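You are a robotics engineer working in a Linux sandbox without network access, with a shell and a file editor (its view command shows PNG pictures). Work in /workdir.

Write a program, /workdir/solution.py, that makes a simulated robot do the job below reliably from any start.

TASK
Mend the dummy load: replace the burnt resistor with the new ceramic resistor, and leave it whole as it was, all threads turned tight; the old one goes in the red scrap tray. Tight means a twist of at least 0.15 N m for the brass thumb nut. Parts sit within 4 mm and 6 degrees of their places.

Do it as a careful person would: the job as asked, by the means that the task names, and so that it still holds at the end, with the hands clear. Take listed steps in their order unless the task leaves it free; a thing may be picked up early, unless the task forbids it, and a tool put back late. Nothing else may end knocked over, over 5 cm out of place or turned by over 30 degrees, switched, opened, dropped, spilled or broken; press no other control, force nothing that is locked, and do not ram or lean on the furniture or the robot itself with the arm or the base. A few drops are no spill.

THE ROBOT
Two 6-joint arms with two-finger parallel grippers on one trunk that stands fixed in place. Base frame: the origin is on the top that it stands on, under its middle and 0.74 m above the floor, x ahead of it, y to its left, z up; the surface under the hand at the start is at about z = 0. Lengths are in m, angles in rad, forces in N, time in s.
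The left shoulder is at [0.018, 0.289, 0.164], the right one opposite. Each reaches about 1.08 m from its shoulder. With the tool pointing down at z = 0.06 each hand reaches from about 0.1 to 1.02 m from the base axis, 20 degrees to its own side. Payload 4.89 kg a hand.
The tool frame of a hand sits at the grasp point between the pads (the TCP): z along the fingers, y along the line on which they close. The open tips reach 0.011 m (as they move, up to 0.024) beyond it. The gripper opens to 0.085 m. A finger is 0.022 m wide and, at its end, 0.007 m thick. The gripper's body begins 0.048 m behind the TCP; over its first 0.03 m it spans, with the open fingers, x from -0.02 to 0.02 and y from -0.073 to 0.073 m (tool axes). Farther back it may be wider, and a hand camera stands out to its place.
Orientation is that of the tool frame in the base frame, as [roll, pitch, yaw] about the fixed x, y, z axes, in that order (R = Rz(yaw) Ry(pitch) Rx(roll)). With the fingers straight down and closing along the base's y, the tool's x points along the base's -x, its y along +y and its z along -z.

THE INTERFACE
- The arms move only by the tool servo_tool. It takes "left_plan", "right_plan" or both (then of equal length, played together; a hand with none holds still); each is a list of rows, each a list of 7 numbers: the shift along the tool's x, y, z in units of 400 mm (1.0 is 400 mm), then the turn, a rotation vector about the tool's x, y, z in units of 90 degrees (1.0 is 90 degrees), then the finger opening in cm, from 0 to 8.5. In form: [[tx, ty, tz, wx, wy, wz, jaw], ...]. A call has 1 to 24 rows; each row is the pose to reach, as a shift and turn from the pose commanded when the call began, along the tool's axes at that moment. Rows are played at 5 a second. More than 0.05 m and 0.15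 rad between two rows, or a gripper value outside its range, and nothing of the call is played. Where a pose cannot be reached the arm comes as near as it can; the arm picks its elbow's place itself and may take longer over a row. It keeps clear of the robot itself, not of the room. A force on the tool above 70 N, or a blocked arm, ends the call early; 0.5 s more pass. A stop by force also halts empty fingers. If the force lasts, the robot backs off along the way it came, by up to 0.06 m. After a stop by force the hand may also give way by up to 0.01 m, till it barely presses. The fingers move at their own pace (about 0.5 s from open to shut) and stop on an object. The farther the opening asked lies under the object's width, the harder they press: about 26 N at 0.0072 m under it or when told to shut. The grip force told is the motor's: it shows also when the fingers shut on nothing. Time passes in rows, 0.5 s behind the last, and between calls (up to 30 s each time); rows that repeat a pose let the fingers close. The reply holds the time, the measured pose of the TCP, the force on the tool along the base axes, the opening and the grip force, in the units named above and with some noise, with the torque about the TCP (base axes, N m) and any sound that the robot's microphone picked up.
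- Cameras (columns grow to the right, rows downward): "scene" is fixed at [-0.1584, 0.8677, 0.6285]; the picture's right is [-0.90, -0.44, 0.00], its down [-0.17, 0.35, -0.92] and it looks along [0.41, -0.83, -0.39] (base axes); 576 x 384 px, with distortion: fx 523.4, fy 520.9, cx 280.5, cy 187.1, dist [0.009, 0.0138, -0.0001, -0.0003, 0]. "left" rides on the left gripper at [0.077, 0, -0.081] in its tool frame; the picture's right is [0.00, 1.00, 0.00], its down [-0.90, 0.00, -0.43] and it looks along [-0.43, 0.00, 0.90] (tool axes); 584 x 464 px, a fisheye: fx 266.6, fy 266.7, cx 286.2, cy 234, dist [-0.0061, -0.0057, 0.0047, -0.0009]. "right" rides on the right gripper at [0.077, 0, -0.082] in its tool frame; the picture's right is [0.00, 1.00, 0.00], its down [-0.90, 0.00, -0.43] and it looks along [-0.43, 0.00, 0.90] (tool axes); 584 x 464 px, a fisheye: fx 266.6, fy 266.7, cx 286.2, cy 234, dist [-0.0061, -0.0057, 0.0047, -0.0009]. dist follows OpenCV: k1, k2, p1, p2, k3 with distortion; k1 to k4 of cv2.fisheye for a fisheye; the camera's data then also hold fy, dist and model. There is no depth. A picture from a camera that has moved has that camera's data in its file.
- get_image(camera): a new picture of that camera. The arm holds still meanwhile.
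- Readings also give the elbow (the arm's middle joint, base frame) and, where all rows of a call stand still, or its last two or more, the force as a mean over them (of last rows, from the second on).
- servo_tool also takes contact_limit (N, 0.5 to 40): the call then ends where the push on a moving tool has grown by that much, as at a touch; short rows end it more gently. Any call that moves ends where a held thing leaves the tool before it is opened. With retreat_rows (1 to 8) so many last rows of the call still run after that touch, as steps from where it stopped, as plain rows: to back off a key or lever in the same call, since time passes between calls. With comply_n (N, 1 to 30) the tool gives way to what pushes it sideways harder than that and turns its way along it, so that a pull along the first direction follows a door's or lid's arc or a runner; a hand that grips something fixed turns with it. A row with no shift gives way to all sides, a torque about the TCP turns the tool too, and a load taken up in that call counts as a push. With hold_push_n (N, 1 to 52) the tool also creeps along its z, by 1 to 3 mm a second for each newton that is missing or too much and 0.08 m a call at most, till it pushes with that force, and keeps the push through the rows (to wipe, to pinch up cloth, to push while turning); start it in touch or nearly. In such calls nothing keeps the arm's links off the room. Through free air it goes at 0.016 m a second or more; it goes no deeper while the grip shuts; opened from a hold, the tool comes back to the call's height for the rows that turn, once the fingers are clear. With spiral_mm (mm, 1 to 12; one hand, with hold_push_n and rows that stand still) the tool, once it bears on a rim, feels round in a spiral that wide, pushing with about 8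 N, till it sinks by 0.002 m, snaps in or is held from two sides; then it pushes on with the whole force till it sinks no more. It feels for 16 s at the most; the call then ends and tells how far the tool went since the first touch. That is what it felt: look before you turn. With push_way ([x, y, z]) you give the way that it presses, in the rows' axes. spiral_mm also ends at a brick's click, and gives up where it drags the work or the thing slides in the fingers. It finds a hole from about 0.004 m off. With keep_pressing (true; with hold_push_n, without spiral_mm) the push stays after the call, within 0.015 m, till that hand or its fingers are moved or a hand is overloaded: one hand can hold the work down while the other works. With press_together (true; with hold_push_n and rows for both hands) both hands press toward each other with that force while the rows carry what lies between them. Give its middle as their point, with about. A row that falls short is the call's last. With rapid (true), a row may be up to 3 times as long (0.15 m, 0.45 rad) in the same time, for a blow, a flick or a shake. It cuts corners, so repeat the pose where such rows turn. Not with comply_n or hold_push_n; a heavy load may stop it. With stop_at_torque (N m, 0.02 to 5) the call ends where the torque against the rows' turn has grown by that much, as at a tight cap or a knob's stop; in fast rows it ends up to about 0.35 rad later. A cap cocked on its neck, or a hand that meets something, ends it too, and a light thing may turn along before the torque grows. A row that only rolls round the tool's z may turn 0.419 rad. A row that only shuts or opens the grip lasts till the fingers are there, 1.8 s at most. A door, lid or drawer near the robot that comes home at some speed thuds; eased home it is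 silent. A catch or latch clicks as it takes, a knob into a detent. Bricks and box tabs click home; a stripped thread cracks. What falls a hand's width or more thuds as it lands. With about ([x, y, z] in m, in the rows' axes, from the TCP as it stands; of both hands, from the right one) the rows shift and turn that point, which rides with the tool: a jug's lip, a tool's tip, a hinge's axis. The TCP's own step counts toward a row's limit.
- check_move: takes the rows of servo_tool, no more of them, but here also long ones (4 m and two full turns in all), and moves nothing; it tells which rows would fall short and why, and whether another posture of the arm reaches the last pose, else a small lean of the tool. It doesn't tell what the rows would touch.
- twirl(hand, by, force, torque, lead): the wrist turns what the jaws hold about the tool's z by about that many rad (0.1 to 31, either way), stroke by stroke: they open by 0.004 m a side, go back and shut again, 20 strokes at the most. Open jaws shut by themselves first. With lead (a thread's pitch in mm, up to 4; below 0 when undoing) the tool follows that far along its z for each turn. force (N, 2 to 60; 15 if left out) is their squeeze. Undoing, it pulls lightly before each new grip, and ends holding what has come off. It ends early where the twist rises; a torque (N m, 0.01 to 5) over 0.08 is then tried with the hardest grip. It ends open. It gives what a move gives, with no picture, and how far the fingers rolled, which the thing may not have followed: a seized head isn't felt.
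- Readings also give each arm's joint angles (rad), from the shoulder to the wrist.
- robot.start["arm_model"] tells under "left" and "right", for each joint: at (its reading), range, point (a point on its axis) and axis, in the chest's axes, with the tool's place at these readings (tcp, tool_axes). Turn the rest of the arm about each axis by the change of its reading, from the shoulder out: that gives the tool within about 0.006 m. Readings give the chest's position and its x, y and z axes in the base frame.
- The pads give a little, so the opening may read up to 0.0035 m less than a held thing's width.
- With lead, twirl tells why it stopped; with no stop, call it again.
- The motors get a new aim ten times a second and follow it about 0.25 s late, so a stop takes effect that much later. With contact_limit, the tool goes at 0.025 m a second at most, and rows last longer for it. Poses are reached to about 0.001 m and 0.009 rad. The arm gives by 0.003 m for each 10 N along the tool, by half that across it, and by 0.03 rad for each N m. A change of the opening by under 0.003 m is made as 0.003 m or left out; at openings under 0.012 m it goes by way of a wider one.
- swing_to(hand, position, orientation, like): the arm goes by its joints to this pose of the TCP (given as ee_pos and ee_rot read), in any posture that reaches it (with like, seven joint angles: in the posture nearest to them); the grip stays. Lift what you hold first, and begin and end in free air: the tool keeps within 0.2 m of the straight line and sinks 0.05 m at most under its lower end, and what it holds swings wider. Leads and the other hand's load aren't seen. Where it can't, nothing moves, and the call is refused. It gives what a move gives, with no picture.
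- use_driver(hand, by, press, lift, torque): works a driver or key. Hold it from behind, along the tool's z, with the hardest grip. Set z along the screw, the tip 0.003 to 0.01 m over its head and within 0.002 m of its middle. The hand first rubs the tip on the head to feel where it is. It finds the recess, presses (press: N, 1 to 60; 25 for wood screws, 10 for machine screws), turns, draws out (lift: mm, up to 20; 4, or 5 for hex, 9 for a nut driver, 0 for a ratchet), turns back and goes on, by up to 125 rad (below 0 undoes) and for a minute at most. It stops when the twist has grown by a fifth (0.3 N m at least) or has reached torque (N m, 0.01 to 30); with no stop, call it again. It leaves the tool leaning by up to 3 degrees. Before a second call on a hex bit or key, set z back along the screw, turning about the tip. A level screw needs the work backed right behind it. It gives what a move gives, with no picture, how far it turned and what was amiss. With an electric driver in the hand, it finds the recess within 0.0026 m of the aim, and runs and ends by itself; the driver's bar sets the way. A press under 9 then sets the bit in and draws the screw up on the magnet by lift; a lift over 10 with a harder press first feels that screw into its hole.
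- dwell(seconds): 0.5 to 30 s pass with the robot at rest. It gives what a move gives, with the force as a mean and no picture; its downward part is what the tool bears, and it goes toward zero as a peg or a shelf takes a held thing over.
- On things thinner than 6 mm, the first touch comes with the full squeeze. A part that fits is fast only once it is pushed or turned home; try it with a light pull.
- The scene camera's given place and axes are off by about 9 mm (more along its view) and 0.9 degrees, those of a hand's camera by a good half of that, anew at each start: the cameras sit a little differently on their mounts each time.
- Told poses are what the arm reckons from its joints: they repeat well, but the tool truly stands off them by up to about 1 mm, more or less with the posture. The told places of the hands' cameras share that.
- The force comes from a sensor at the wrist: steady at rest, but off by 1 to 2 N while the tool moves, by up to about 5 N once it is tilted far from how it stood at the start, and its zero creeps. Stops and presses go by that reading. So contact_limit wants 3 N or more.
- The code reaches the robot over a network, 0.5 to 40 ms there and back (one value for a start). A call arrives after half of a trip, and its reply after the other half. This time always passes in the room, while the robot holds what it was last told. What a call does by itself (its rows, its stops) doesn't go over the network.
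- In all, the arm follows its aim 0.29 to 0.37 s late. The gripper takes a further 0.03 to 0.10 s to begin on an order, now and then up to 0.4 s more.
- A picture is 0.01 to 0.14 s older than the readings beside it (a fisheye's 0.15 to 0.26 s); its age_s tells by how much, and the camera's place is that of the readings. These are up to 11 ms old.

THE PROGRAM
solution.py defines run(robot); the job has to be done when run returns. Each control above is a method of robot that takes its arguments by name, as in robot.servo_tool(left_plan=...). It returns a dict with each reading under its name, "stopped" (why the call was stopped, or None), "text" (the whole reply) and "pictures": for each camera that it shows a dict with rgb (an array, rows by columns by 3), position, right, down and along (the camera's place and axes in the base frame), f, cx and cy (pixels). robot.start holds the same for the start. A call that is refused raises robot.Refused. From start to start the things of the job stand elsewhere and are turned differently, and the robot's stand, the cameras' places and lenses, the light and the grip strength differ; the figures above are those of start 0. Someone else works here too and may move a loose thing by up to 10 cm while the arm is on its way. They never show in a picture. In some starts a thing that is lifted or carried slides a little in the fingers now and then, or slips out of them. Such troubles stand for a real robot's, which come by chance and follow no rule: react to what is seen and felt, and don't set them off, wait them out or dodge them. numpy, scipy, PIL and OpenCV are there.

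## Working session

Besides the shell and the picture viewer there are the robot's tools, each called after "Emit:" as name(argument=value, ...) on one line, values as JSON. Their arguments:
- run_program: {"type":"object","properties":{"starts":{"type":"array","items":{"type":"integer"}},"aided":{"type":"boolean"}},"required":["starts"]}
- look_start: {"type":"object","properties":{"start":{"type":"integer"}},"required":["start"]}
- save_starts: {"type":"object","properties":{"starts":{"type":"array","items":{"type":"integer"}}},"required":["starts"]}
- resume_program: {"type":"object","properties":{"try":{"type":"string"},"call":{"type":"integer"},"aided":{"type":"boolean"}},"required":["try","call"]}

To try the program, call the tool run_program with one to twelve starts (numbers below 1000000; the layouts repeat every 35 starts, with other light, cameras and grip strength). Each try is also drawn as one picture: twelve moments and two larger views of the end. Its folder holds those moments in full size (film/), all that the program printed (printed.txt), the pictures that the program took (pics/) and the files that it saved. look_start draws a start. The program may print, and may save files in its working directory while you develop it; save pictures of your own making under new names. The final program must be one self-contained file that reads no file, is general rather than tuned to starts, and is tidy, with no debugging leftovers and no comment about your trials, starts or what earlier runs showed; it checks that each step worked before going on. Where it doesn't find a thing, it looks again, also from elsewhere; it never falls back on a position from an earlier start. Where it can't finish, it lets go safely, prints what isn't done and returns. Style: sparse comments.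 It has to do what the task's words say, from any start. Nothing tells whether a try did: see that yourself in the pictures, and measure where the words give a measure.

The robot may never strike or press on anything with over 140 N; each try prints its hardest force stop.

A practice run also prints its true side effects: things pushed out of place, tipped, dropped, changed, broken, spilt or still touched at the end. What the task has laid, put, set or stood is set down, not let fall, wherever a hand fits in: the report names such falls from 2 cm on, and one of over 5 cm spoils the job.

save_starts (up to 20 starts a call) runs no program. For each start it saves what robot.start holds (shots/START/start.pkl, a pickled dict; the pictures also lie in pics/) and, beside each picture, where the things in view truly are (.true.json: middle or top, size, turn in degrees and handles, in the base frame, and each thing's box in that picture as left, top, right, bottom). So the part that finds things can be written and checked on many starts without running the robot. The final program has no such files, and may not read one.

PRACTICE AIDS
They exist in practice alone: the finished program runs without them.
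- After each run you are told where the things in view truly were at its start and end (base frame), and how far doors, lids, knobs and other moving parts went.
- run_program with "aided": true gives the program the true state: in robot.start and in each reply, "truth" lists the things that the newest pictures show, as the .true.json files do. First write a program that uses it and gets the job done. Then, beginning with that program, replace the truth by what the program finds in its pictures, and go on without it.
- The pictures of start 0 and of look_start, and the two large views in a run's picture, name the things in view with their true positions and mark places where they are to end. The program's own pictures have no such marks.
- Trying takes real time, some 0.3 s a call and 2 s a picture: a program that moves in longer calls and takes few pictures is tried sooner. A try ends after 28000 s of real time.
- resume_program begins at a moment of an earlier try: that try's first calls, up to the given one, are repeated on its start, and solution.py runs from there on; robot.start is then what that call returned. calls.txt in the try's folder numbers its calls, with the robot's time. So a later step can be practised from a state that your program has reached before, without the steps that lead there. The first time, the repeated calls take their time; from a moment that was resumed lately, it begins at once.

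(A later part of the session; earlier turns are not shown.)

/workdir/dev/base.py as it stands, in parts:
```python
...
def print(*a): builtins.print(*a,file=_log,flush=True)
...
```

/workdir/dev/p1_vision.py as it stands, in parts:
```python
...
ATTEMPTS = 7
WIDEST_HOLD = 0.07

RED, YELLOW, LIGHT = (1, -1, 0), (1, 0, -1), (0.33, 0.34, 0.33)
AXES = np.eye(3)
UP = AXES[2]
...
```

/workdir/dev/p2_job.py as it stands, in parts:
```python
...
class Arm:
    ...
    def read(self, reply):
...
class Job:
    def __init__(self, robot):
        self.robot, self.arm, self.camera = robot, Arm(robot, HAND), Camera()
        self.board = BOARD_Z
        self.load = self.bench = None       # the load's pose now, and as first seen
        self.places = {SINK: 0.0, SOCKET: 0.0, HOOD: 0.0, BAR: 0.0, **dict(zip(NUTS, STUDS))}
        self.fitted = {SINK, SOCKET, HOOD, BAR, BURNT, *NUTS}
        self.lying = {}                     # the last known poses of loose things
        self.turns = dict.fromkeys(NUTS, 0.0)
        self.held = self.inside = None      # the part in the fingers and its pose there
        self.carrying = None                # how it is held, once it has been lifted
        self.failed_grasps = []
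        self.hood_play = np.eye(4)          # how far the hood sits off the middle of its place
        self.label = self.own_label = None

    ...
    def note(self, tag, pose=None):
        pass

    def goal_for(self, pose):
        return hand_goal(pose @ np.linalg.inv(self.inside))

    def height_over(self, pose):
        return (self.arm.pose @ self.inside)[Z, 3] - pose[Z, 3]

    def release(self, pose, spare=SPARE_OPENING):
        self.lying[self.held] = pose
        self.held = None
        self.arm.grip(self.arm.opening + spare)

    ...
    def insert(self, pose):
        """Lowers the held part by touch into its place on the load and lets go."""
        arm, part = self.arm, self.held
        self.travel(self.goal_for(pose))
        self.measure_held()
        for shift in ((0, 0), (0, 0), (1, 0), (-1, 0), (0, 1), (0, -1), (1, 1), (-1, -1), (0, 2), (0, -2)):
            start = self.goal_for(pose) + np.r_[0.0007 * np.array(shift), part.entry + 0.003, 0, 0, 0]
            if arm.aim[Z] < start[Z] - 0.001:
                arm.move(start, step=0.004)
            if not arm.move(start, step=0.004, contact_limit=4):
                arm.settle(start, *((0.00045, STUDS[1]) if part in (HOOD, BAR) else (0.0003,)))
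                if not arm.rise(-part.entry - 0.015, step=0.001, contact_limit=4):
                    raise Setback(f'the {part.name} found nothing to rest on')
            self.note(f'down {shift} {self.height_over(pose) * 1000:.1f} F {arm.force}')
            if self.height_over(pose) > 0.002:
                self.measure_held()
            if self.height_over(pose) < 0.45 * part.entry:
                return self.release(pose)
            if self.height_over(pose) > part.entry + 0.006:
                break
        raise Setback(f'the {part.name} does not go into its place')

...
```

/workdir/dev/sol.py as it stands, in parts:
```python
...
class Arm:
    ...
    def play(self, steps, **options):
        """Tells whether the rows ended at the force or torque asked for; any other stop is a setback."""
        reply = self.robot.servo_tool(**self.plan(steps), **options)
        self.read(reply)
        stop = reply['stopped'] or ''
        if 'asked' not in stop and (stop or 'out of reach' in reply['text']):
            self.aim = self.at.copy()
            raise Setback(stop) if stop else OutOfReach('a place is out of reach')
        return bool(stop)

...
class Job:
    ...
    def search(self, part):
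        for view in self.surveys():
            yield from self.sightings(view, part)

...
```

Emit:
run_program(starts=[35,36,37,38,39,40,41,42,43,44,45,46])

```text
start 35: the program ran to its end; ended at 838 s after 632 calls; force stops 0; side effects: none; picture: runs/030_start35/film.png
truly, at the start (base frame, m): ceramic resistor middle [0.438, -0.095, 0.019], turned 76.0 degrees; grey vented hood middle [0.33, 0.03, 0.057], turned -90.0 degrees; brass thumb nut middle [0.33, 0.094, 0.079], turned -90.0 degrees; brass thumb nut middle [0.33, -0.034, 0.079], turned -90.0 degrees; red scrap tray top [0.255, -0.185, 0.014], turned -90.0 degrees; dummy load leaflet middle [0.583, -0.036, 0.133], turned -92.0 degrees; finned heat sink middle [0.33, 0.021, 0.049], turned -90.0 degrees; green job board middle [0.32, 0.03, 0.012], turned -90.0 degrees
truly, at the end (base frame, m): ceramic resistor middle [0.328, -0.009, 0.051], turned -90.0 degrees; grey vented hood middle [0.329, 0.029, 0.057], turned -90.0 degrees; brass thumb nut middle [0.329, 0.094, 0.079], turned -100.0 degrees; brass thumb nut middle [0.328, -0.034, 0.079], turned -114.0 degrees; burnt resistor middle [0.255, -0.185, 0.023], turned 180.0 degrees; red scrap tray top [0.255, -0.185, 0.014], turned -90.0 degrees; finned heat sink middle [0.328, 0.021, 0.049], turned -91.0 degrees; green job board middle [0.32, 0.03, 0.012], turned -90.0 degrees; dummy load leaflet middle [0.583, -0.036, 0.133], turned -92.0 degrees; red scrap tray middle [0.255, -0.185, 0.022], turned -90.0 degrees
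The dummy load is mended.

start 36: the program ran to its end; ended at 959 s after 718 calls; force stops 0; side effects: none; picture: runs/030_start36/film.png
truly, at the start (base frame, m): ceramic resistor middle [0.388, 0.033, 0.019], turned 64.0 degrees; grey vented hood middle [0.28, 0.08, 0.057], turned -90.0 degrees; brass thumb nut middle [0.28, 0.144, 0.079], turned -90.0 degrees; brass thumb nut middle [0.28, 0.016, 0.079], turned -90.0 degrees; red scrap tray top [0.205, -0.135, 0.014], turned -90.0 degrees; dummy load leaflet middle [0.54, 0.057, 0.133], turned -89.0 degrees; finned heat sink middle [0.28, 0.071, 0.049], turned -90.0 degrees; green job board middle [0.27, 0.08, 0.012], turned -90.0 degrees
truly, at the end (base frame, m): ceramic resistor middle [0.278, 0.042, 0.051], turned -91.0 degrees; grey vented hood middle [0.278, 0.08, 0.057], turned -91.0 degrees; brass thumb nut middle [0.28, 0.144, 0.079], turned -146.0 degrees; brass thumb nut middle [0.278, 0.016, 0.079], turned -118.0 degrees; burnt resistor middle [0.206, -0.133, 0.023], turned -180.0 degrees; red scrap tray top [0.205, -0.134, 0.014], turned -90.0 degrees; finned heat sink middle [0.278, 0.071, 0.049], turned -91.0 degrees; green job board middle [0.27, 0.081, 0.012], turned -90.0 degrees; dummy load leaflet middle [0.54, 0.057, 0.133], turned -89.0 degrees; red scrap tray middle [0.205, -0.134, 0.022], turned -90.0 degrees
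Setback: the fingers met something at the hood.
The dummy load is mended.

start 37: the program ran to its end; ended at 982 s after 726 calls; force stops 0; side effects: none; picture: runs/030_start37/film.png
truly, at the start (base frame, m): ceramic resistor middle [0.405, -0.079, 0.019], turned 82.0 degrees; grey vented hood middle [0.28, 0.08, 0.057], turned -90.0 degrees; brass thumb nut middle [0.28, 0.144, 0.079], turned -90.0 degrees; brass thumb nut middle [0.28, 0.016, 0.079], turned -90.0 degrees; red scrap tray top [0.205, -0.135, 0.014], turned -90.0 degrees; dummy load leaflet middle [0.542, 0.099, 0.133], turned -89.0 degrees
truly, at the end (base frame, m): ceramic resistor middle [0.28, 0.042, 0.051], turned -90.0 degrees; grey vented hood middle [0.281, 0.081, 0.057], turned -90.0 degrees; brass thumb nut middle [0.28, 0.144, 0.079], turned -115.0 degrees; brass thumb nut middle [0.28, 0.016, 0.079], turned -88.0 degrees; burnt resistor middle [0.206, -0.134, 0.023], turned -180.0 degrees; red scrap tray top [0.206, -0.134, 0.014], turned -90.0 degrees; finned heat sink middle [0.279, 0.071, 0.049], turned -90.0 degrees; green job board middle [0.271, 0.081, 0.012], turned -90.0 degrees; dummy load leaflet middle [0.542, 0.099, 0.133], turned -89.0 degrees; red scrap tray middle [0.206, -0.134, 0.022], turned -90.0 degrees
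The dummy load is mended.

start 38: the program ran to its end; ended at 891 s after 694 calls; force stops 0; side effects: none; picture: runs/030_start38/film.png
truly, at the start (base frame, m): ceramic resistor middle [0.367, 0.007, 0.019], turned 66.0 degrees; grey vented hood middle [0.28, 0.08, 0.057], turned -90.0 degrees; brass thumb nut middle [0.28, 0.144, 0.079], turned -90.0 degrees; brass thumb nut middle [0.28, 0.016, 0.079], turned -90.0 degrees; red scrap tray top [0.205, -0.135, 0.014], turned -90.0 degrees; dummy load leaflet middle [0.529, 0.11, 0.133], turned -90.0 degrees; finned heat sink middle [0.28, 0.071, 0.049], turned -90.0 degrees
truly, at the end (base frame, m): ceramic resistor middle [0.279, 0.041, 0.051], turned -90.0 degrees; grey vented hood middle [0.278, 0.08, 0.057], turned -90.0 degrees; brass thumb nut middle [0.279, 0.144, 0.079], turned -114.0 degrees; brass thumb nut middle [0.279, 0.016, 0.079], turned -94.0 degrees; burnt resistor middle [0.206, -0.135, 0.023], turned 180.0 degrees; red scrap tray top [0.205, -0.135, 0.014], turned -90.0 degrees; finned heat sink middle [0.279, 0.071, 0.049], turned -90.0 degrees; dummy load leaflet middle [0.529, 0.11, 0.133], turned -90.0 degrees; green job board middle [0.27, 0.08, 0.012], turned -90.0 degrees; red scrap tray middle [0.205, -0.135, 0.022], turned -90.0 degrees
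The dummy load is mended.

start 39: the program ran to its end; ended at 962 s after 751 calls; force stops 0; side effects: none; picture: runs/030_start39/film.png
truly, at the start (base frame, m): ceramic resistor middle [0.349, -0.011, 0.019], turned 50.0 degrees; grey vented hood middle [0.33, 0.13, 0.057], turned -90.0 degrees; brass thumb nut middle [0.33, 0.194, 0.079], turned -90.0 degrees; brass thumb nut middle [0.33, 0.066, 0.079], turned -90.0 degrees; red scrap tray top [0.255, -0.085, 0.014], turned -90.0 degrees; dummy load leaflet middle [0.595, 0.154, 0.133], turned -91.0 degrees; red scrap tray middle [0.255, -0.085, 0.022], turned -90.0 degrees; finned heat sink middle [0.33, 0.121, 0.049], turned -90.0 degrees
truly, at the end (base frame, m): ceramic resistor middle [0.328, 0.093, 0.051], turned -91.0 degrees; grey vented hood middle [0.328, 0.131, 0.057], turned -91.0 degrees; brass thumb nut middle [0.33, 0.194, 0.079], turned -110.0 degrees; brass thumb nut middle [0.328, 0.066, 0.079], turned -114.0 degrees; burnt resistor middle [0.256, -0.084, 0.023], turned -180.0 degrees; red scrap tray top [0.255, -0.085, 0.014], turned -90.0 degrees; finned heat sink middle [0.328, 0.121, 0.049], turned -91.0 degrees; green job board middle [0.32, 0.13, 0.012], turned -90.0 degrees; dummy load leaflet middle [0.595, 0.154, 0.133], turned -91.0 degrees; red scrap tray middle [0.255, -0.085, 0.022], turned -90.0 degrees
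Setback: stopped in row 5 (right hand): the held thing left the tool; the commanded pose is now the measured one.
The dummy load is mended.

start 40: the program ran to its end; ended at 851 s after 641 calls; force stops 0; side effects: none; picture: runs/030_start40/film.png
truly, at the start (base frame, m): ceramic resistor middle [0.383, -0.025, 0.019], turned 76.0 degrees; grey vented hood middle [0.28, 0.08, 0.057], turned -90.0 degrees; brass thumb nut middle [0.28, 0.144, 0.079], turned -90.0 degrees; brass thumb nut middle [0.28, 0.016, 0.079], turned -90.0 degrees; red scrap tray top [0.205, -0.135, 0.014], turned -90.0 degrees; dummy load leaflet middle [0.54, 0.121, 0.133], turned -87.0 degrees; red scrap tray middle [0.205, -0.135, 0.022], turned -90.0 degrees; finned heat sink middle [0.28, 0.071, 0.049], turned -90.0 degrees; green job board middle [0.27, 0.08, 0.012], turned -90.0 degrees; duster middle [0.252, 0.551, 0.018], its own corners [[0.182, 0.526, 0.001], [0.13, 0.578, 0.007], [0.4, 0.556, 0.001], [0.278, 0.436, 0.001]], 28% lying open
truly, at the end (base frame, m): ceramic resistor middle [0.278, 0.042, 0.051], turned -91.0 degrees; grey vented hood middle [0.278, 0.08, 0.057], turned -91.0 degrees; brass thumb nut middle [0.28, 0.144, 0.079], turned -111.0 degrees; brass thumb nut middle [0.277, 0.016, 0.079], turned -95.0 degrees; burnt resistor middle [0.206, -0.136, 0.023], turned 180.0 degrees; red scrap tray top [0.205, -0.135, 0.014], turned -90.0 degrees; finned heat sink middle [0.278, 0.071, 0.049], turned -91.0 degrees; green job board middle [0.27, 0.08, 0.012], turned -90.0 degrees; dummy load leaflet middle [0.54, 0.121, 0.133], turned -87.0 degrees; red scrap tray middle [0.205, -0.135, 0.022], turned -90.0 degrees
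The dummy load is mended.

start 41: the program ran to its end; ended at 955 s after 695 calls; force stops 0; side effects: none; picture: runs/030_start41/film.png
truly, at the start (base frame, m): ceramic resistor middle [0.365, 0.253, 0.019], turned 133.0 degrees; grey vented hood middle [0.33, 0.13, 0.057], turned -90.0 degrees; brass thumb nut middle [0.33, 0.194, 0.079], turned -90.0 degrees; brass thumb nut middle [0.33, 0.066, 0.079], turned -90.0 degrees; red scrap tray top [0.255, -0.085, 0.014], turned -90.0 degrees; dummy load leaflet middle [0.582, 0.099, 0.133], turned -91.0 degrees; finned heat sink middle [0.33, 0.121, 0.049], turned -90.0 degrees; green job board middle [0.32, 0.13, 0.012], turned -90.0 degrees; red scrap tray middle [0.255, -0.085, 0.022], turned -90.0 degrees
truly, at the end (base frame, m): ceramic resistor middle [0.329, 0.093, 0.051], turned -90.0 degrees; grey vented hood middle [0.329, 0.131, 0.057], turned -90.0 degrees; brass thumb nut middle [0.33, 0.195, 0.079], turned -112.0 degrees; brass thumb nut middle [0.329, 0.067, 0.079], turned -95.0 degrees; burnt resistor middle [0.256, -0.084, 0.023], turned 180.0 degrees; red scrap tray top [0.255, -0.085, 0.014], turned -90.0 degrees; finned heat sink middle [0.329, 0.122, 0.049], turned -90.0 degrees; green job board middle [0.32, 0.13, 0.012], turned -90.0 degrees; dummy load leaflet middle [0.582, 0.099, 0.133], turned -91.0 degrees; red scrap tray middle [0.255, -0.085, 0.022], turned -90.0 degrees
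The dummy load is mended.

start 42: the program ran to its end; ended at 945 s after 731 calls; force stops 0; side effects: none; picture: runs/030_start42/film.png
truly, at the start (base frame, m): ceramic resistor middle [0.426, -0.1, 0.019], turned -155.0 degrees; grey vented hood middle [0.33, 0.03, 0.057], turned -90.0 degrees; brass thumb nut middle [0.33, 0.094, 0.079], turned -90.0 degrees; brass thumb nut middle [0.33, -0.034, 0.079], turned -90.0 degrees; red scrap tray top [0.255, -0.185, 0.014], turned -90.0 degrees; dummy load leaflet middle [0.589, 0.073, 0.133], turned -92.0 degrees; finned heat sink middle [0.329, 0.021, 0.049], turned -90.0 degrees; green job board middle [0.32, 0.03, 0.012], turned -90.0 degrees
truly, at the end (base frame, m): ceramic resistor middle [0.329, -0.009, 0.051], turned -91.0 degrees; grey vented hood middle [0.33, 0.029, 0.057], turned -91.0 degrees; brass thumb nut middle [0.33, 0.093, 0.079], turned -98.0 degrees; brass thumb nut middle [0.328, -0.035, 0.079], turned -95.0 degrees; burnt resistor middle [0.256, -0.185, 0.023], turned -180.0 degrees; red scrap tray top [0.256, -0.185, 0.014], turned -90.0 degrees; finned heat sink middle [0.329, 0.02, 0.049], turned -91.0 degrees; green job board middle [0.32, 0.03, 0.012], turned -90.0 degrees; dummy load leaflet middle [0.589, 0.073, 0.133], turned -92.0 degrees; red scrap tray middle [0.256, -0.185, 0.022], turned -90.0 degrees
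Setback: the right thumb nut was not between the fingers.
The dummy load is mended.

start 43: the program ran to its end; ended at 871 s after 627 calls; force stops 0; side effects: none; picture: runs/030_start43/film.png
truly, at the start (base frame, m): ceramic resistor middle [0.42, 0.148, 0.019], turned -95.0 degrees; grey vented hood middle [0.33, 0.13, 0.057], turned -90.0 degrees; brass thumb nut middle [0.33, 0.194, 0.079], turned -90.0 degrees; brass thumb nut middle [0.33, 0.066, 0.079], turned -90.0 degrees; red scrap tray top [0.255, -0.085, 0.014], turned -90.0 degrees; dummy load leaflet middle [0.586, 0.115, 0.133], turned -88.0 degrees; duster middle [0.302, 0.601, 0.018], its own corners [[0.232, 0.576, 0.001], [0.18, 0.628, 0.007], [0.45, 0.606, 0.001], [0.328, 0.486, 0.001]], 28% lying open; finned heat sink middle [0.33, 0.121, 0.049], turned -90.0 degrees; red scrap tray middle [0.255, -0.085, 0.022], turned -90.0 degrees; green job board middle [0.32, 0.13, 0.012], turned -90.0 degrees
truly, at the end (base frame, m): ceramic resistor middle [0.328, 0.092, 0.051], turned -91.0 degrees; grey vented hood middle [0.328, 0.13, 0.057], turned -91.0 degrees; brass thumb nut middle [0.329, 0.194, 0.079], turned -109.0 degrees; brass thumb nut middle [0.328, 0.066, 0.079], turned -94.0 degrees; burnt resistor middle [0.255, -0.085, 0.023], turned -180.0 degrees; red scrap tray top [0.255, -0.085, 0.014], turned -90.0 degrees; finned heat sink middle [0.328, 0.121, 0.049], turned -91.0 degrees; green job board middle [0.32, 0.13, 0.012], turned -90.0 degrees; dummy load leaflet middle [0.586, 0.115, 0.133], turned -88.0 degrees; red scrap tray middle [0.255, -0.085, 0.022], turned -90.0 degrees
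The dummy load is mended.

start 44: the program ran to its end; ended at 873 s after 638 calls; force stops 0; side effects: none; picture: runs/030_start44/film.png
truly, at the start (base frame, m): ceramic resistor middle [0.372, -0.035, 0.019], turned 97.0 degrees; grey vented hood middle [0.33, 0.18, 0.057], turned -90.0 degrees; brass thumb nut middle [0.33, 0.244, 0.079], turned -90.0 degrees; brass thumb nut middle [0.33, 0.116, 0.079], turned -90.0 degrees; red scrap tray top [0.255, -0.035, 0.014], turned -90.0 degrees; dummy load leaflet middle [0.596, 0.147, 0.133], turned -90.0 degrees; finned heat sink middle [0.33, 0.171, 0.049], turned -90.0 degrees; green job board middle [0.32, 0.18, 0.012], turned -90.0 degrees; duster middle [0.302, 0.651, 0.018], its own corners [[0.232, 0.626, 0.001], [0.18, 0.678, 0.007], [0.45, 0.656, 0.001], [0.328, 0.536, 0.001]], 28% lying open; red scrap tray middle [0.255, -0.035, 0.022], turned -90.0 degrees
truly, at the end (base frame, m): ceramic resistor middle [0.329, 0.141, 0.051], turned -90.0 degrees; grey vented hood middle [0.328, 0.179, 0.057], turned -90.0 degrees; brass thumb nut middle [0.329, 0.243, 0.079], turned -128.0 degrees; brass thumb nut middle [0.329, 0.115, 0.079], turned -102.0 degrees; burnt resistor middle [0.256, -0.034, 0.023], turned -179.0 degrees; red scrap tray top [0.255, -0.035, 0.014], turned -90.0 degrees; finned heat sink middle [0.328, 0.17, 0.049], turned -90.0 degrees; green job board middle [0.32, 0.18, 0.012], turned -90.0 degrees; dummy load leaflet middle [0.596, 0.147, 0.133], turned -90.0 degrees; red scrap tray middle [0.255, -0.035, 0.022], turned -90.0 degrees
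The dummy load is mended.

start 45: the program ran to its end; ended at 842 s after 635 calls; force stops 0; side effects: none; picture: runs/030_start45/film.png
truly, at the start (base frame, m): ceramic resistor middle [0.398, -0.048, 0.019], turned -43.0 degrees; grey vented hood middle [0.38, 0.13, 0.057], turned -90.0 degrees; brass thumb nut middle [0.38, 0.194, 0.079], turned -90.0 degrees; brass thumb nut middle [0.38, 0.066, 0.079], turned -90.0 degrees; red scrap tray top [0.305, -0.085, 0.014], turned -90.0 degrees; dummy load leaflet middle [0.634, 0.209, 0.133], turned -88.0 degrees; finned heat sink middle [0.38, 0.121, 0.049], turned -90.0 degrees; green job board middle [0.37, 0.13, 0.012], turned -90.0 degrees; red scrap tray middle [0.305, -0.085, 0.022], turned -90.0 degrees; duster middle [0.352, 0.601, 0.018], its own corners [[0.282, 0.576, 0.001], [0.23, 0.628, 0.007], [0.5, 0.606, 0.001], [0.378, 0.486, 0.001]], 28% lying open
truly, at the end (base frame, m): ceramic resistor middle [0.379, 0.092, 0.051], turned -91.0 degrees; grey vented hood middle [0.379, 0.13, 0.057], turned -90.0 degrees; brass thumb nut middle [0.38, 0.194, 0.079], turned -105.0 degrees; brass thumb nut middle [0.379, 0.066, 0.079], turned -89.0 degrees; burnt resistor middle [0.306, -0.085, 0.023], turned -180.0 degrees; red scrap tray top [0.305, -0.085, 0.014], turned -90.0 degrees; finned heat sink middle [0.379, 0.121, 0.049], turned -90.0 degrees; green job board middle [0.37, 0.13, 0.012], turned -90.0 degrees; dummy load leaflet middle [0.634, 0.209, 0.133], turned -88.0 degrees; red scrap tray middle [0.305, -0.085, 0.022], turned -90.0 degrees
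The dummy load is mended.

start 46: the program ran to its end; ended at 869 s after 645 calls; force stops 0; side effects: none; picture: runs/030_start46/film.png
truly, at the start (base frame, m): ceramic resistor middle [0.483, -0.036, 0.019], turned 115.0 degrees; grey vented hood middle [0.38, 0.13, 0.057], turned -90.0 degrees; brass thumb nut middle [0.38, 0.194, 0.079], turned -90.0 degrees; brass thumb nut middle [0.38, 0.066, 0.079], turned -90.0 degrees; red scrap tray top [0.305, -0.085, 0.014], turned -90.0 degrees; dummy load leaflet middle [0.643, 0.166, 0.133], turned -90.0 degrees; finned heat sink middle [0.38, 0.121, 0.049], turned -90.0 degrees; green job board middle [0.37, 0.13, 0.012], turned -90.0 degrees; red scrap tray middle [0.305, -0.085, 0.022], turned -90.0 degrees
truly, at the end (base frame, m): ceramic resistor middle [0.379, 0.091, 0.051], turned -90.0 degrees; grey vented hood middle [0.379, 0.128, 0.057], turned -90.0 degrees; brass thumb nut middle [0.379, 0.193, 0.079], turned -100.0 degrees; brass thumb nut middle [0.379, 0.065, 0.079], turned -94.0 degrees; burnt resistor middle [0.305, -0.085, 0.023], turned -180.0 degrees; red scrap tray top [0.305, -0.085, 0.014], turned -90.0 degrees; finned heat sink middle [0.379, 0.12, 0.049], turned -90.0 degrees; green job board middle [0.37, 0.13, 0.012], turned -90.0 degrees; dummy load leaflet middle [0.643, 0.166, 0.133], turned -90.0 degrees; red scrap tray middle [0.305, -0.085, 0.022], turned -90.0 degrees
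The dummy load is mended.
```

```bash
cd /workdir; cat > dev/tw.py <<'EOF'
import sys,glob,re
for d in sorted(glob.glob('/workdir/runs/%s*'%sys.argv[1])):
    out=[];cur=[];downs=[];exc=[]
    for l in open(d+'/log.txt'):
        if l.startswith('NOTE twist'): cur.append(l.split()[2:5])
        elif l.startswith('NOTE STEP'):
            if cur: out.append(cur); cur=[]
        elif l.startswith('NOTE down'): downs.append(re.search(r'\) (\S+)',l).group(1))
        elif l.startswith('EXC'): exc.append(l[12:50].strip())
    print(d[-8:], ' | '.join('%s: '%c[-1][0]+' '.join(x[1][1:] if x[1][0]=='0' else x[1] for x in c[-4:])+' (%d)'%len(c) for c in out), ' downs', ' '.join(downs), exc or '')
EOF
python dev/tw.py 030; python dev/tw.py 029; grep -il -E "crack|strip" runs/030*/log.txt; grep -ho -E "(thud|click|sound)[^|]*" runs/030*/log.txt | sort | uniq -c | sort -rn | head
```

```text
_start35 -0.07: .117 .157 .267 .327 (4) | -0.07: .210 .240 .370 (3)  downs -0.1 -0.3 0.3 0.4 -0.2 
_start36 -0.23: .083 -0.037 .317 .417 (6) | -0.05: .033 .100 .200 .260 (7)  downs -0.1 -2.5 0.3 0.2 -0.0 ['the fingers met something at the hood']
_start37 -0.08: .130 .170 .240 .330 (8) | -0.14: .177 .097 .267 .297 (8)  downs -0.2 -1.7 -0.1 8.6 8.5 9.2 -0.4 8.6 7.6 8.7 0.0 
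_start38 -0.05: .220 .270 (2) | -0.13: .143 .153 .283 .303 (7)  downs 0.1 -0.5 -0.2 2.8 0.5 
_start39 -0.07: .020 .020 .270 .280 (10) | -0.12: .127 .147 .217 .287 (6)  downs 0.0 -1.6 0.2 8.1 8.3 0.1 9.1 8.4 0.5 ['stopped in row 5 (right hand): the hel']
_start40 -0.06: .277 .367 (2) | -0.09: .130 .040 .320 .420 (6)  downs 0.0 0.8 -0.1 -0.3 0.2 
_start41 -0.07: .127 .167 .217 .287 (4) | -0.10: .153 .043 .297 .367 (7)  downs -0.3 -0.2 0.1 0.5 0.1 
_start42 -0.14: .150 .040 .213 .283 (8) | -0.10: .097 .117 .217 .317 (10)  downs 3.6 3.6 4.0 0.0 -0.8 1.0 8.3 8.8 9.0 0.1 8.3 0.2 ['the right thumb nut was not between th']
_start43 -0.15: .117 .147 .207 .287 (6) | -0.12: .160 .190 .260 .340 (5)  downs 0.0 0.2 -0.1 -0.0 0.6 
_start44 -0.18: .140 .190 .200 .300 (6) | -0.07: .107 .157 .207 .327 (4)  downs -0.1 0.4 0.2 -0.2 -0.0 ['ch a place is out of reach']
_start45 -0.12: .113 .143 .213 .263 (5) | -0.09: .117 .187 .277 .327 (5)  downs -0.1 -1.5 0.3 -0.2 -0.8 
_start46 -0.15: .010 .197 .227 .317 (9) | -0.08: .160 .250 .280 (3)  downs -0.1 -0.2 -0.4 8.4 0.2 -0.0 
_start12   downs  ['dropped on purpose', 'dropped on purpose', 'there is no room for the fingers at th', 'there is no room for the fingers at th', 'there is no room for the fingers at th', 'there is no room for the fingers at th', 'there is no room for the fingers at th', 'there is no room for the fingers at th']
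_start17 -0.21: .263 .183 .373 .373 (6) | -0.19: .150 .180 .250 .340 (7)  downs -0.1 -0.5 -0.2 0.1 7.6 -0.1 ['dropped on purpose', 'dropped on purpose']
_start28 -0.13: -0.010 .180 .250 .310 (7) | -0.10: .120 .170 .240 .300 (6)  downs 0.0 -2.0 -0.1 -0.3 -0.5 ['dropped on purpose', 'dropped on purpose', 'dropped on purpose', 'the right thumb nut was not between th']
9_start5 -0.18: .160 .170 .260 .340 (6) | -0.13: .113 .173 .203 .333 (7)  downs -0.1 -0.5 0.2 0.2 -0.4 ['dropped on purpose', 'dropped on purpose', 'dropped on purpose']
```

View /workdir/runs/030_start39/film.png

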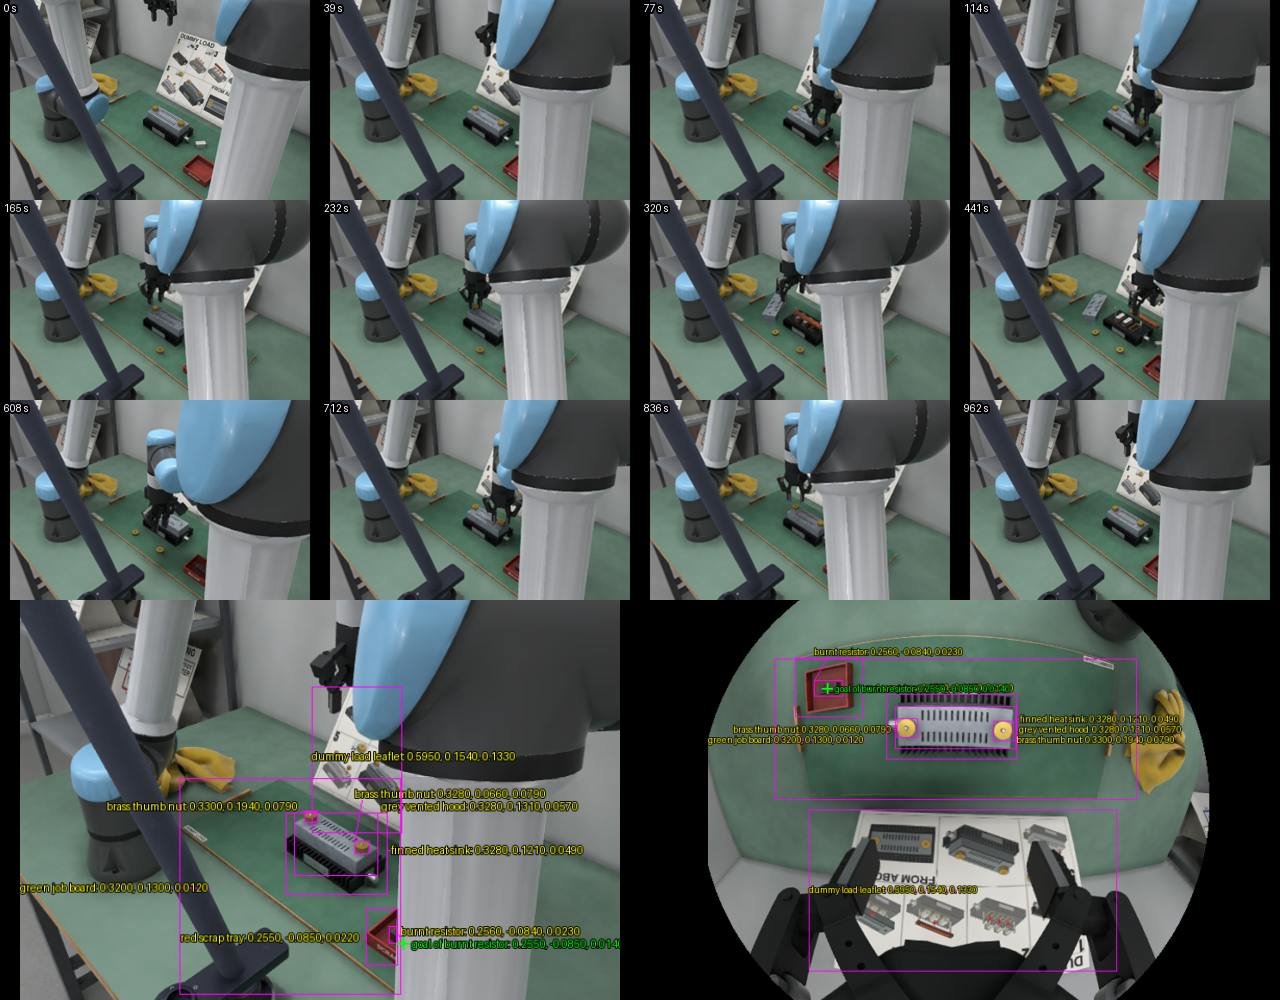

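```bash
cd /workdir && cat > dev/ins.py <<'EOF'
import sys,glob,re
for pat in sys.argv[1:]:
  for d in sorted(glob.glob('/workdir/runs/%s*'%pat)):
    step=None;res=[];cur=[]
    for l in open(d+'/log.txt'):
        if l.startswith('NOTE STEP'):
            if cur: res.append((step,cur))
            step=l[10:].split(' t=')[0].split(None,1)[-1][:9];cur=[]
        elif l.startswith('NOTE down'):
            m=re.search(r'\((.*?)\) (\S+)',l);cur.append(m.group(1).replace(' ','')+':'+m.group(2))
    print(d[-11:], ' | '.join(s+' '+' '.join(c) for s,c in res if len(c)>1))
EOF
python dev/ins.py 026 028 029 030 | cut -c1-260
```

```text
/026_start2 
/026_start8 new resis 0,0:3.6 0,0:-0.0
028_start10 left thum 0,0:9.1 0,0:0.7
028_start21 clamp bar 0,0:23.5 0,0:23.3 1,0:-3.8 | right thu 0,0:7.7 0,0:7.2 1,0:5.2 -1,0:8.2 0,1:7.2 0,-1:7.7 0,0:7.4 0,0:5.1 0,0:7.6 1,0:-1.1
028_start25 clamp bar 0,0:21.1 0,0:22.1 1,0:-3.2 | right thu 0,0:7.8 0,0:7.3 1,0:6.9 -1,0:6.6 0,1:7.1 0,-1:8.0 0,0:7.3 0,0:7.9 0,0:6.9 1,0:7.5 -1,0:8.4 0,1:6.5 0,-1:7.9 0,0:7.1 0,0:7.1 0,0:7.0 1,0:7.4 -1,0:7.9 0,1:6.4 0,-1:7.6 0,0:7.3 0,0:6.8 0,0:7.0 1,0:7.7 -
/028_start3 right thu 0,0:6.4 0,0:7.0 1,0:7.4 -1,0:-1.4
028_start33 
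/028_start9 
029_start12 
029_start17 left thum 0,0:7.6 0,0:-0.1
029_start28 
/029_start5 
030_start35 
030_start36 
030_start37 right thu 0,0:8.6 0,0:8.5 1,0:9.2 -1,0:-0.4 | left thum 0,0:8.6 0,0:7.6 1,0:8.7 -1,0:0.0
030_start38 
030_start39 right thu 0,0:8.1 0,0:8.3 1,0:0.1 | left thum 0,0:9.1 0,0:8.4 1,0:0.5
030_start40 
030_start41 
030_start42 new resis 0,0:3.6 0,0:3.6 1,0:4.0 -1,0:0.0 | right thu 0,0:8.3 0,0:8.8 1,0:9.0 -1,0:0.1 | left thum 0,0:8.3 0,0:0.2
030_start43 
030_start44 
030_start45 
030_start46 right thu 0,0:8.4 0,0:0.2
```

```bash
cd /workdir && awk '/STEP start_nut right|STEP  ?start_nut right/{f=1} f' runs/030_start37/log.txt | grep -v "^PIC" | head -75 | sed 's/  */ /g; s/servo_tool//' | cut -c1-170
```

```text
NOTE STEP start_nut right thumb nut t=584 call=417 pic=54 
 . 419 t=585  1 [280.5 157.1 134.8] [-3.141, 0.0, -1.566] F [1.3, -0.8, -0.3] M [0.1, 0.2, -0.02] op 0.085 0.1 j7 -0.59 
 . 420 t=586 dwell {'seconds': 0.5} [280.4 157.1 134.8] [-3.141, 0.002, -1.566] F [1.0, -0.8, -0.4] M [0.11, 0.16, -0.02] op 0.085 0.0 j7 -0.59 
 fit 766 [281. 80.2 72. 0. 0. 90.4] -> [281. 80.2 72. 0. 0. 90.4] 0.66 
 fit 766 [281.1 72.2 72. 0. 0. 90.4] -> [281. 72.2 72. 0. 0. 90.4] 0.51 
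 fit 766 [281. 88.2 72. 0. 0. 90.4] -> [280.9 88.2 72. 0. 0. 90.5] 0.49 
 . 423 t=588  3 [176.7 92.9 135.2] [-3.14, 0.004, -1.566] F [1.9, 0.4, 0.3] M [-0.04, 0.31, 0.0] op 0.085 0.0 j7 -0.487 
 . 424 t=589 dwell {'seconds': 0.5} [176.1 92.6 134.9] [-3.141, 0.002, -1.566] F [1.8, -0.3, -0.8] M [0.05, 0.28, 0.0] op 0.085 0.0 j7 -0.487 
 . 427 t=590  3 [ 78.8 72.6 134.9] [-3.14, 0.002, -1.566] F [1.5, -0.2, -0.3] M [0.04, 0.25, 0.0] op 0.085 0.1 j7 -0.318 
 . 428 t=591 dwell {'seconds': 0.5} [ 78.7 72.6 134.9] [-3.141, 0.0, -1.566] F [1.5, -0.8, 0.0] M [0.12, 0.25, 0.0] op 0.085 0.1 j7 -0.319 
 . 431 t=593  3 [178.1 3.4 135. ] [3.138, 0.003, -1.566] F [0.3, -0.5, -0.1] M [0.09, 0.06, -0.01] op 0.085 0.0 j7 -0.59 
 . 432 t=594 dwell {'seconds': 0.5} [178. 3.3 135. ] [-3.141, 0.0, -1.565] F [0.1, -0.3, -0.2] M [0.07, 0.05, -0.01] op 0.085 0.0 j7 -0.588 
 . 435 t=595  3 [278.4 73.9 134.5] [3.138, -0.002, -1.564] F [0.2, 0.0, 0.1] M [0.01, 0.04, -0.03] op 0.085 0.1 j7 -0.674 
 . 436 t=596 dwell {'seconds': 0.5} [278.3 73.8 134.6] [-3.141, 0.002, -1.565] F [0.1, -0.4, 0.1] M [0.05, 0.04, -0.03] op 0.085 0.1 j7 -0.674 
 . 439 t=598  3 [178.3 93.5 135. ] [-3.14, 0.0, -1.565] F [1.6, -0.3, 0.1] M [0.08, 0.26, 0.0] op 0.085 0.1 j7 -0.489 
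 . 440 t=599 dwell {'seconds': 0.5} [178.3 93.6 135.1] [-3.141, 0.002, -1.565] F [1.6, -0.2, 0.3] M [0.05, 0.24, 0.0] op 0.085 0.0 j7 -0.49 
NOTE located right thumb nut 0.67 t=599 call=441 pic=60 [ 177.1 17. 14.3 -180. 0. -136.5]
 fit 66 [177.1 17. 24.3 -0. -0. 43.5] -> [177.1 17.1 23.6 -0. -0. 43.5] 0.92 
 fit 66 [ 177.1 17. 24.3 0. 0. -136.5] -> [ 177.1 17.1 23.6 0. 0. -136.5] 0.92 
 fit 86 [177.1 17. 24. -0. -0. 43.5] -> [177.2 17.1 24. -0. -0. 43.5] 1.0 
NOTE posture t=599 call=441 pic=60 [177.2 17.1 24. -0. -0. 43.5]
 . 443 t=601  2 [177.6 17.5 134.9] [3.14, 0.005, -1.564] F [1.7, 0.0, -0.8] M [0.0, 0.27, 0.0] op 0.0363 0.1 j7 -0.571 
 . 444 t=605  14 {'contact_limit': 5} [177.5 17.6 66.2] [3.14, 0.0, -1.566] F [1.4, -0.1, 0.4] M [0.04, 0.24, 0.0] op 0.0363 0.1 j7 -0.569 
 . 445 t=607  6 {'contact_limit': 5} [177.4 17.6 36.1] [3.14, 0.002, -1.566] F [1.8, 0.0, 0.0] M [0.02, 0.28, 0.03] op 0.0363 0.1 j7 -0.569 
 . 446 t=608  2 [177.4 17.6 36. ] [3.14, 0.002, -1.566] F [1.9, 0.1, -0.1] M [0.01, 0.28, 0.02] op 0.025 41.8 j7 -0.569 
 . 447 t=609  1 [177.3 17.7 37. ] [3.14, 0.0, -1.566] F [1.8, -0.4, -0.4] M [0.07, 0.27, 0.01] op 0.025 41.8 j7 -0.569 
 . 448 t=611  4 [177.3 17.4 125.8] [3.14, 0.0, -1.566] F [2.0, -0.7, -0.1] M [0.1, 0.33, -0.01] op 0.025 41.9 j7 -0.569 
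 . 449 t=612  5 [281.1 16.6 126.1] [3.14, 0.002, -1.566] F [1.2, -0.2, -1.4] M [0.02, 0.19, 0.01] op 0.025 42.2 j7 -0.752 
 . 450 t=613 dwell {'seconds': 0.5} [281. 16.6 126. ] [3.14, 0.002, -1.566] F [1.3, -0.4, -1.0] M [0.04, 0.21, 0.02] op 0.025 41.8 j7 -0.752 
 fit 86 [281. 16.1 114. 0.1 -0.1 90.3] -> [280.4 16.1 114.2 0.1 -0.1 90.3] 0.82 
 fit 86 [281. 16.1 110. 0.1 -0.1 90.3] -> [280.4 16.1 114.2 0.1 -0.1 90.3] 0.82 
 fit 86 [281. 16.1 106. 0.1 -0.1 90.3] -> [280.6 16.1 105.1 0.1 -0.1 90.3] 0.33 
NOTE held 0.82 t=613 call=451 pic=61 [ -0.6 0.5 -11.8 -0. 0. -0. ]
 . 452 t=615  3 {'contact_limit': 4} [281.2 16.9 116.7] [3.14, 0.002, -1.566] F [0.9, -0.6, 0.2] M [0.09, 0.14, -0.01] op 0.025 41.5 j7 -0.752 
 . 453 t=616  2 [281.2 16.1 117.3] [-3.141, 0.002, -1.566] F [1.4, -0.3, -0.9] M [0.06, 0.21, 0.03] op 0.025 41.9 j7 -0.754 
 . 454 t=618  13 {'contact_limit': 4} [280.8 16.5 112.3] [3.14, 0.002, -1.566] F [0.2, 0.6, 1.0] M [-0.05, 0.19, 0.0] op 0.025 41.9 j7 -0.752 stopped in row 7 (right hand
NOTE down (0, 0) 8.6 F [0.2 0.6 1. ] t=618 call=454 pic=61 
 . 455 t=619 dwell {'seconds': 0.5} [281.1 16.4 112.5] [3.136, 0.002, -1.564] F [-1.7, 1.2, 1.7] M [-0.11, 0.24, -0.01] op 0.025 41.7 j7 -0.756 
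 fit 86 [280.5 15.9 100.7 0.3 -0.1 90.4] -> [280.5 15.9 100.7 0.3 -0.1 90.4] 0.88 
 fit 86 [280.5 15.9 96.7 0.3 -0.1 90.4] -> [280.5 15.9 100.7 0.3 -0.1 90.4] 0.88 
 fit 86 [280.4 15.9 92.7 0.3 -0.1 90.4] -> [280.8 15.9 91.3 0.3 -0.1 90.4] 0.36 
NOTE held 0.88 t=619 call=456 pic=62 [ -0.6 0.6 -11.8 -0. 0. -0. ]
 . 457 t=620  2 [281.7 16.2 117.2] [-3.141, 0.002, -1.565] F [1.1, -0.2, -1.2] M [0.04, 0.19, 0.0] op 0.025 41.6 j7 -0.754 
 . 458 t=621  1 {'contact_limit': 4} [281.6 16.2 117.2] [3.14, 0.002, -1.565] F [1.3, 0.0, -1.3] M [0.01, 0.21, -0.01] op 0.025 42.0 j7 -0.754 
 . 459 t=622  2 [281.8 16.2 117.1] [3.14, 0.002, -1.565] F [0.4, 0.0, -0.7] M [0.03, 0.08, 0.0] op 0.025 42.4 j7 -0.754 
 . 460 t=623  2 [281.5 16.8 116.4] [3.14, 0.0, -1.565] F [1.0, -0.4, -0.7] M [0.07, 0.15, 0.01] op 0.025 41.8 j7 -0.752 
 . 461 t=624  2 [281.8 16.6 116.7] [3.14, 0.0, -1.565] F [1.2, -1.1, -0.9] M [0.17, 0.18, 0.01] op 0.025 42.4 j7 -0.754 
 . 462 t=626  2 [280.9 16.2 117.2] [3.14, 0.002, -1.565] F [1.4, -0.2, -0.8] M [0.04, 0.2, 0.0] op 0.025 42.0 j7 -0.752 
 . 463 t=627  2 [281.5 16.9 116.4] [3.14, 0.0, -1.565] F [0.8, -0.3, -0.8] M [0.03, 0.15, 0.01] op 0.025 42.0 j7 -0.752 
 . 464 t=628  2 [281. 15.9 117.2] [-3.136, -0.005, -1.565] F [1.7, 0.1, -0.6] M [-0.02, 0.27, -0.02] op 0.025 41.9 j7 -0.749 
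 . 465 t=629  2 [281.4 16.6 116.2] [3.142, 0.002, -1.564] F [0.4, -0.1, -1.5] M [0.02, 0.07, -0.01] op 0.025 41.4 j7 -0.754 
 . 466 t=631  13 {'contact_limit': 4} [280.7 16.7 112.2] [3.14, 0.002, -1.566] F [0.3, -0.3, -0.2] M [0.07, 0.17, -0.02] op 0.025 41.4 j7 -0.752 stopped in row 7 (right h
NOTE down (0, 0) 8.5 F [ 0.3 -0.3 -0.2] t=631 call=466 pic=62 
 . 467 t=632 dwell {'seconds': 0.5} [280.7 16.7 112.3] [3.14, 0.002, -1.566] F [-0.1, 0.0, 0.0] M [0.01, 0.14, -0.01] op 0.025 42.1 j7 -0.752 
 fit 86 [280.1 16.2 100.5 0.1 -0.1 90.3] -> [280.1 16.2 100.5 0.1 -0.1 90.3] 0.89 
 fit 86 [280.1 16.2 96.5 0.1 -0.1 90.3] -> [280.1 16.2 100.5 0.1 -0.1 90.3] 0.89 
 fit 86 [280.1 16.2 92.5 0.1 -0.1 90.3] -> [280.3 16.2 91.3 0.1 -0.1 90.3] 0.31 
NOTE held 0.89 t=632 call=468 pic=63 [ -0.6 0.6 -11.8 -0. 0. -0. ]
 . 469 t=633  2 [282.4 16.3 116.7] [3.141, 0.002, -1.564] F [0.9, 0.3, -1.0] M [-0.02, 0.12, 0.0] op 0.025 41.7 j7 -0.756 
 . 470 t=634  1 {'contact_limit': 4} [282.4 16.4 116.7] [3.141, 0.002, -1.564] F [0.5, 0.3, -0.9] M [-0.03, 0.07, 0.0] op 0.025 41.4 j7 -0.756 
 . 471 t=635  2 [282.1 16.4 117.2] [3.142, 0.002, -1.565] F [1.5, 0.3, -0.9] M [-0.03, 0.21, -0.01] op 0.025 41.9 j7 -0.754 
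 . 472 t=637  13 {'contact_limit': 4} [281.5 16.5 112.9] [3.14, 0.002, -1.565] F [-0.2, 0.3, 0.3] M [0.0, 0.17, -0.02] op 0.025 42.3 j7 -0.754 stopped in row 7 (right han
NOTE down (1, 0) 9.2 F [-0.2 0.3 0.3] t=637 call=472 pic=63 
 . 473 t=638 dwell {'seconds': 0.5} [281.6 16.5 113. ] [3.14, 0.002, -1.565] F [-0.4, 0.1, 0.3] M [0.0, 0.16, -0.01] op 0.025 42.0 j7 -0.754 
 fit 86 [281. 16. 101.2 0.1 -0.1 90.3] -> [281. 16. 101.2 0.1 -0.1 90.3] 0.9 
 fit 86 [281. 16. 97.2 0.1 -0.1 90.3] -> [281. 16. 101.2 0.1 -0.1 90.3] 0.89 
 fit 86 [281. 16. 93.2 0.1 -0.1 90.3] -> [281.3 16. 92.1 0.1 -0.1 90.3] 0.32 
NOTE held 0.90 t=638 call=474 pic=64 [ -0.6 0.6 -11.8 -0. 0. -0. ]
 . 475 t=640  2 [281.6 16.5 116.4] [-3.142, 0.001, -1.564] F [0.0, -0.4, -0.2] M [0.08, -0.01, -0.01] op 0.025 41.9 j7 -0.754 
 . 476 t=640  1 {'contact_limit': 4} [281.6 16.5 116.3] [-3.141, 0.002, -1.566] F [0.5, -0.4, -0.1] M [0.07, 0.07, -0.01] op 0.025 41.8 j7 -0.754 
 . 477 t=642  2 [280.7 16.3 116.8] [-3.141, 0.002, -1.566] F [0.3, -0.7, 0.0] M [0.1, 0.06, -0.01] op 0.025 41.7 j7 -0.752 
 . 478 t=645  13 {'contact_limit': 4} [280.3 16.4 104.7] [3.14, 0.002, -1.564] F [0.0, -0.6, -0.3] M [0.07, 0.08, 0.01] op 0.025 42.3 j7 -0.752 
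 . 479 t=646  13 {'contact_limit': 4} [281. 16.3 103.3] [3.138, 0.001, -1.566] F [1.6, -0.6, 0.2] M [0.08, 0.31, -0.01] op 0.0246 41.2 j7 -0.754 stopped in row 3 (right h
NOTE down (-1, 0) -0.4 F [ 1.6 -0.6 0.2] t=646 call=479 pic=64 
 . 480 t=647  2 [280.9 16.3 103.3] [3.138, 0.001, -1.566] F [1.7, 0.3, -0.6] M [-0.03, 0.29, 0.0] op 0.0371 0.0 j7 -0.754 
```

```bash
cd /workdir && python - <<'EOF'
import re
p='dev/p2_job.py'; s=open(p).read()
s=s.replace("""        for shift in ((0, 0), (0, 0), (1, 0), (-1, 0), (0, 1), (0, -1), (1, 1), (-1, -1), (0, 2), (0, -2)):
            start = self.goal_for(pose) + np.r_[0.0007 * np.array(shift), part.entry + 0.003, 0, 0, 0]
""","""        for shift in (self.last_shift, *SHIFTS):
            start = self.goal_for(pose) + np.r_[shift, part.entry + 0.003, 0, 0, 0]
""")
s=s.replace("""            if self.height_over(pose) < 0.45 * part.entry:
                return self.release(pose)
""","""            if self.height_over(pose) < 0.45 * part.entry:
                self.last_shift = shift
                return self.release(pose)
""")
s=s.replace("""        self.failed_grasps = []
        self.hood_play""","""        self.failed_grasps = []
        self.last_shift = SHIFTS[0]         # how far off its measured place the last part went in
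        self.hood_play""")
s=s.replace("self.note(f'down {shift} ","self.note(f'down ({shift[0] / 7e-4:.0f}, {shift[1] / 7e-4:.0f}) ")
open(p,'w').write(s)
p='dev/p1_vision.py'; s=open(p).read()
s=s.replace("""WIDEST_HOLD = 0.07
""","""WIDEST_HOLD = 0.07
SHIFTS = 0.0007 * np.array([(0, 0), (1, 0), (-1, 0), (0, 1), (0, -1), (2, 0), (-2, 0),
                            (1, 1), (-1, -1), (1, -1), (-1, 1), (0, 2), (0, -2)])
""")
open(p,'w').write(s)
EOF
grep -h "located burnt" runs/029*/log.txt runs/028*/log.txt | sed 's/  */ /g' | cut -c1-120; cat dev/loc2.py
```

```text
NOTE located burnt resistor 0.70 t=414 call=321 pic=43 [199.7 63.4 27. 0. 0. 90.5]
NOTE located burnt resistor 0.66 t=460 call=365 pic=50 [ 280.3 -70.8 8.9 -180. 0. -179.7]
NOTE located burnt resistor 0.56 t=546 call=448 pic=62 [200.9 62.2 25.4 0. 0. 90.7]
NOTE located burnt resistor 0.61 t=600 call=492 pic=69 [337.1 -72.2 9. 180. 0. 0.6]
NOTE located burnt resistor 0.49 t=396 call=276 pic=34 [ 187.3 42.6 7.9 -180. 0. 92.4]
NOTE located burnt resistor 0.37 t=429 call=318 pic=44 [204. 41.7 26.9 0. 0. 91.4]
NOTE located burnt resistor -0.03 t=440 call=334 pic=48 [281.4 121.7 51.9 -88.7 -90. 0. ]
NOTE located burnt resistor 0.16 t=472 call=406 pic=55 [280.7 108.9 50.9 -90.2 -90. 0. ]
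NOTE located burnt resistor 0.30 t=538 call=485 pic=65 [280.8 -72.2 23.9 0. 0. 0.2]
NOTE located burnt resistor 0.06 t=549 call=501 pic=69 [283. 113.7 58.2 0. 0. 90. ]
NOTE located burnt resistor 0.18 t=581 call=573 pic=76 [282.1 92. 51. 90.9 -90. 0. ]
NOTE located burnt resistor 0.06 t=601 call=593 pic=81 [281. -55.4 17.9 -90. 0. -0.1]
NOTE located burnt resistor 0.42 t=669 call=662 pic=94 [249.4 -74.3 24. 0. 0. 10.5]
NOTE located burnt resistor 0.44 t=717 call=702 pic=100 [ 296.3 -71.9 6.8 180. 0. -179.7]
NOTE located burnt resistor 0.27 t=394 call=273 pic=33 [257.3 128.5 7.3 180. 0. 95.3]
NOTE located burnt resistor -0.05 t=404 call=289 pic=37 [339.4 178.8 19.6 89.4 -90. 0. ]
NOTE located burnt resistor 0.01 t=438 call=372 pic=43 [ 295.7 477.1 12.8 -180. 0. -90.4]
NOTE located burnt resistor 0.24 t=515 call=451 pic=57 [ 331.4 28.4 7. -180. 0. 180. ]
NOTE located burnt resistor -0.06 t=526 call=467 pic=61 [346.6 176.4 27. 90. 0. -4.3]
NOTE located burnt resistor 0.10 t=556 call=539 pic=68 [332.1 192.2 50.7 89.8 90. 0. ]
from ds import *
def job(i):
    d = D[i]; part = PARTS[d['name']]; o = d['o']
    views = [P(p) for p in d['pics']]
    if len(views) < 3: return None
    rng = np.random.default_rng(i); t = time.time()
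    L = views[0].d['load']; board=L[2,3]
    things = [(L @ frame(x, 0, 0.049), RESISTOR.box) for x in POCKETS] if part is RESISTOR else []
    pose, s = locate(views, part, frame(*np.array(o['centre']) + rng.normal(size=3) * 0.007), board, things)
    label=None
    if part is RESISTOR:
        k=int(re.search(r'STEP burnt.*pic=(\d+)',open('/workdir/runs/'+d['run']+'/log.txt').read())[1]); v=P(d['run']+'/p%03d'%k)
        label=sorted((imprint(v,v.d["load"]@frame(x,0,.049)) for x in POCKETS),key=np.max)[1]
    tw=part.twins(pose); ev=[evidence(views,part,q,board,label) for q in tw]; pose=tw[int(np.argmax(ev))]
    c = carry(pose, part.box[:3])
    return pose, s, f"{i} {d['name'][:9]} s={s:.2f} err {((c - o['centre']) * 1000).round(1)} tilt {np.degrees(lean(pose)):.0f}/{o['tilt']} ev {np.array(ev)} {time.time() - t:.1f}s"
if __name__ == '__main__':
    import sys, multiprocessing
    cv2.setNumThreads(1)
    idx = [i for i, d in enumerate(D) if re.search(sys.argv[1], d['name'])]
    idx.sort(key=lambda i:D[i]['name'].split()[-1][:3]+(D[i]['name'] if 'res' in D[i]['name'] else ''))
    with multiprocessing.Pool(2) as pool:
        for i, r in zip(idx, pool.map(job, idx)):
            if r: print(r[2])
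```

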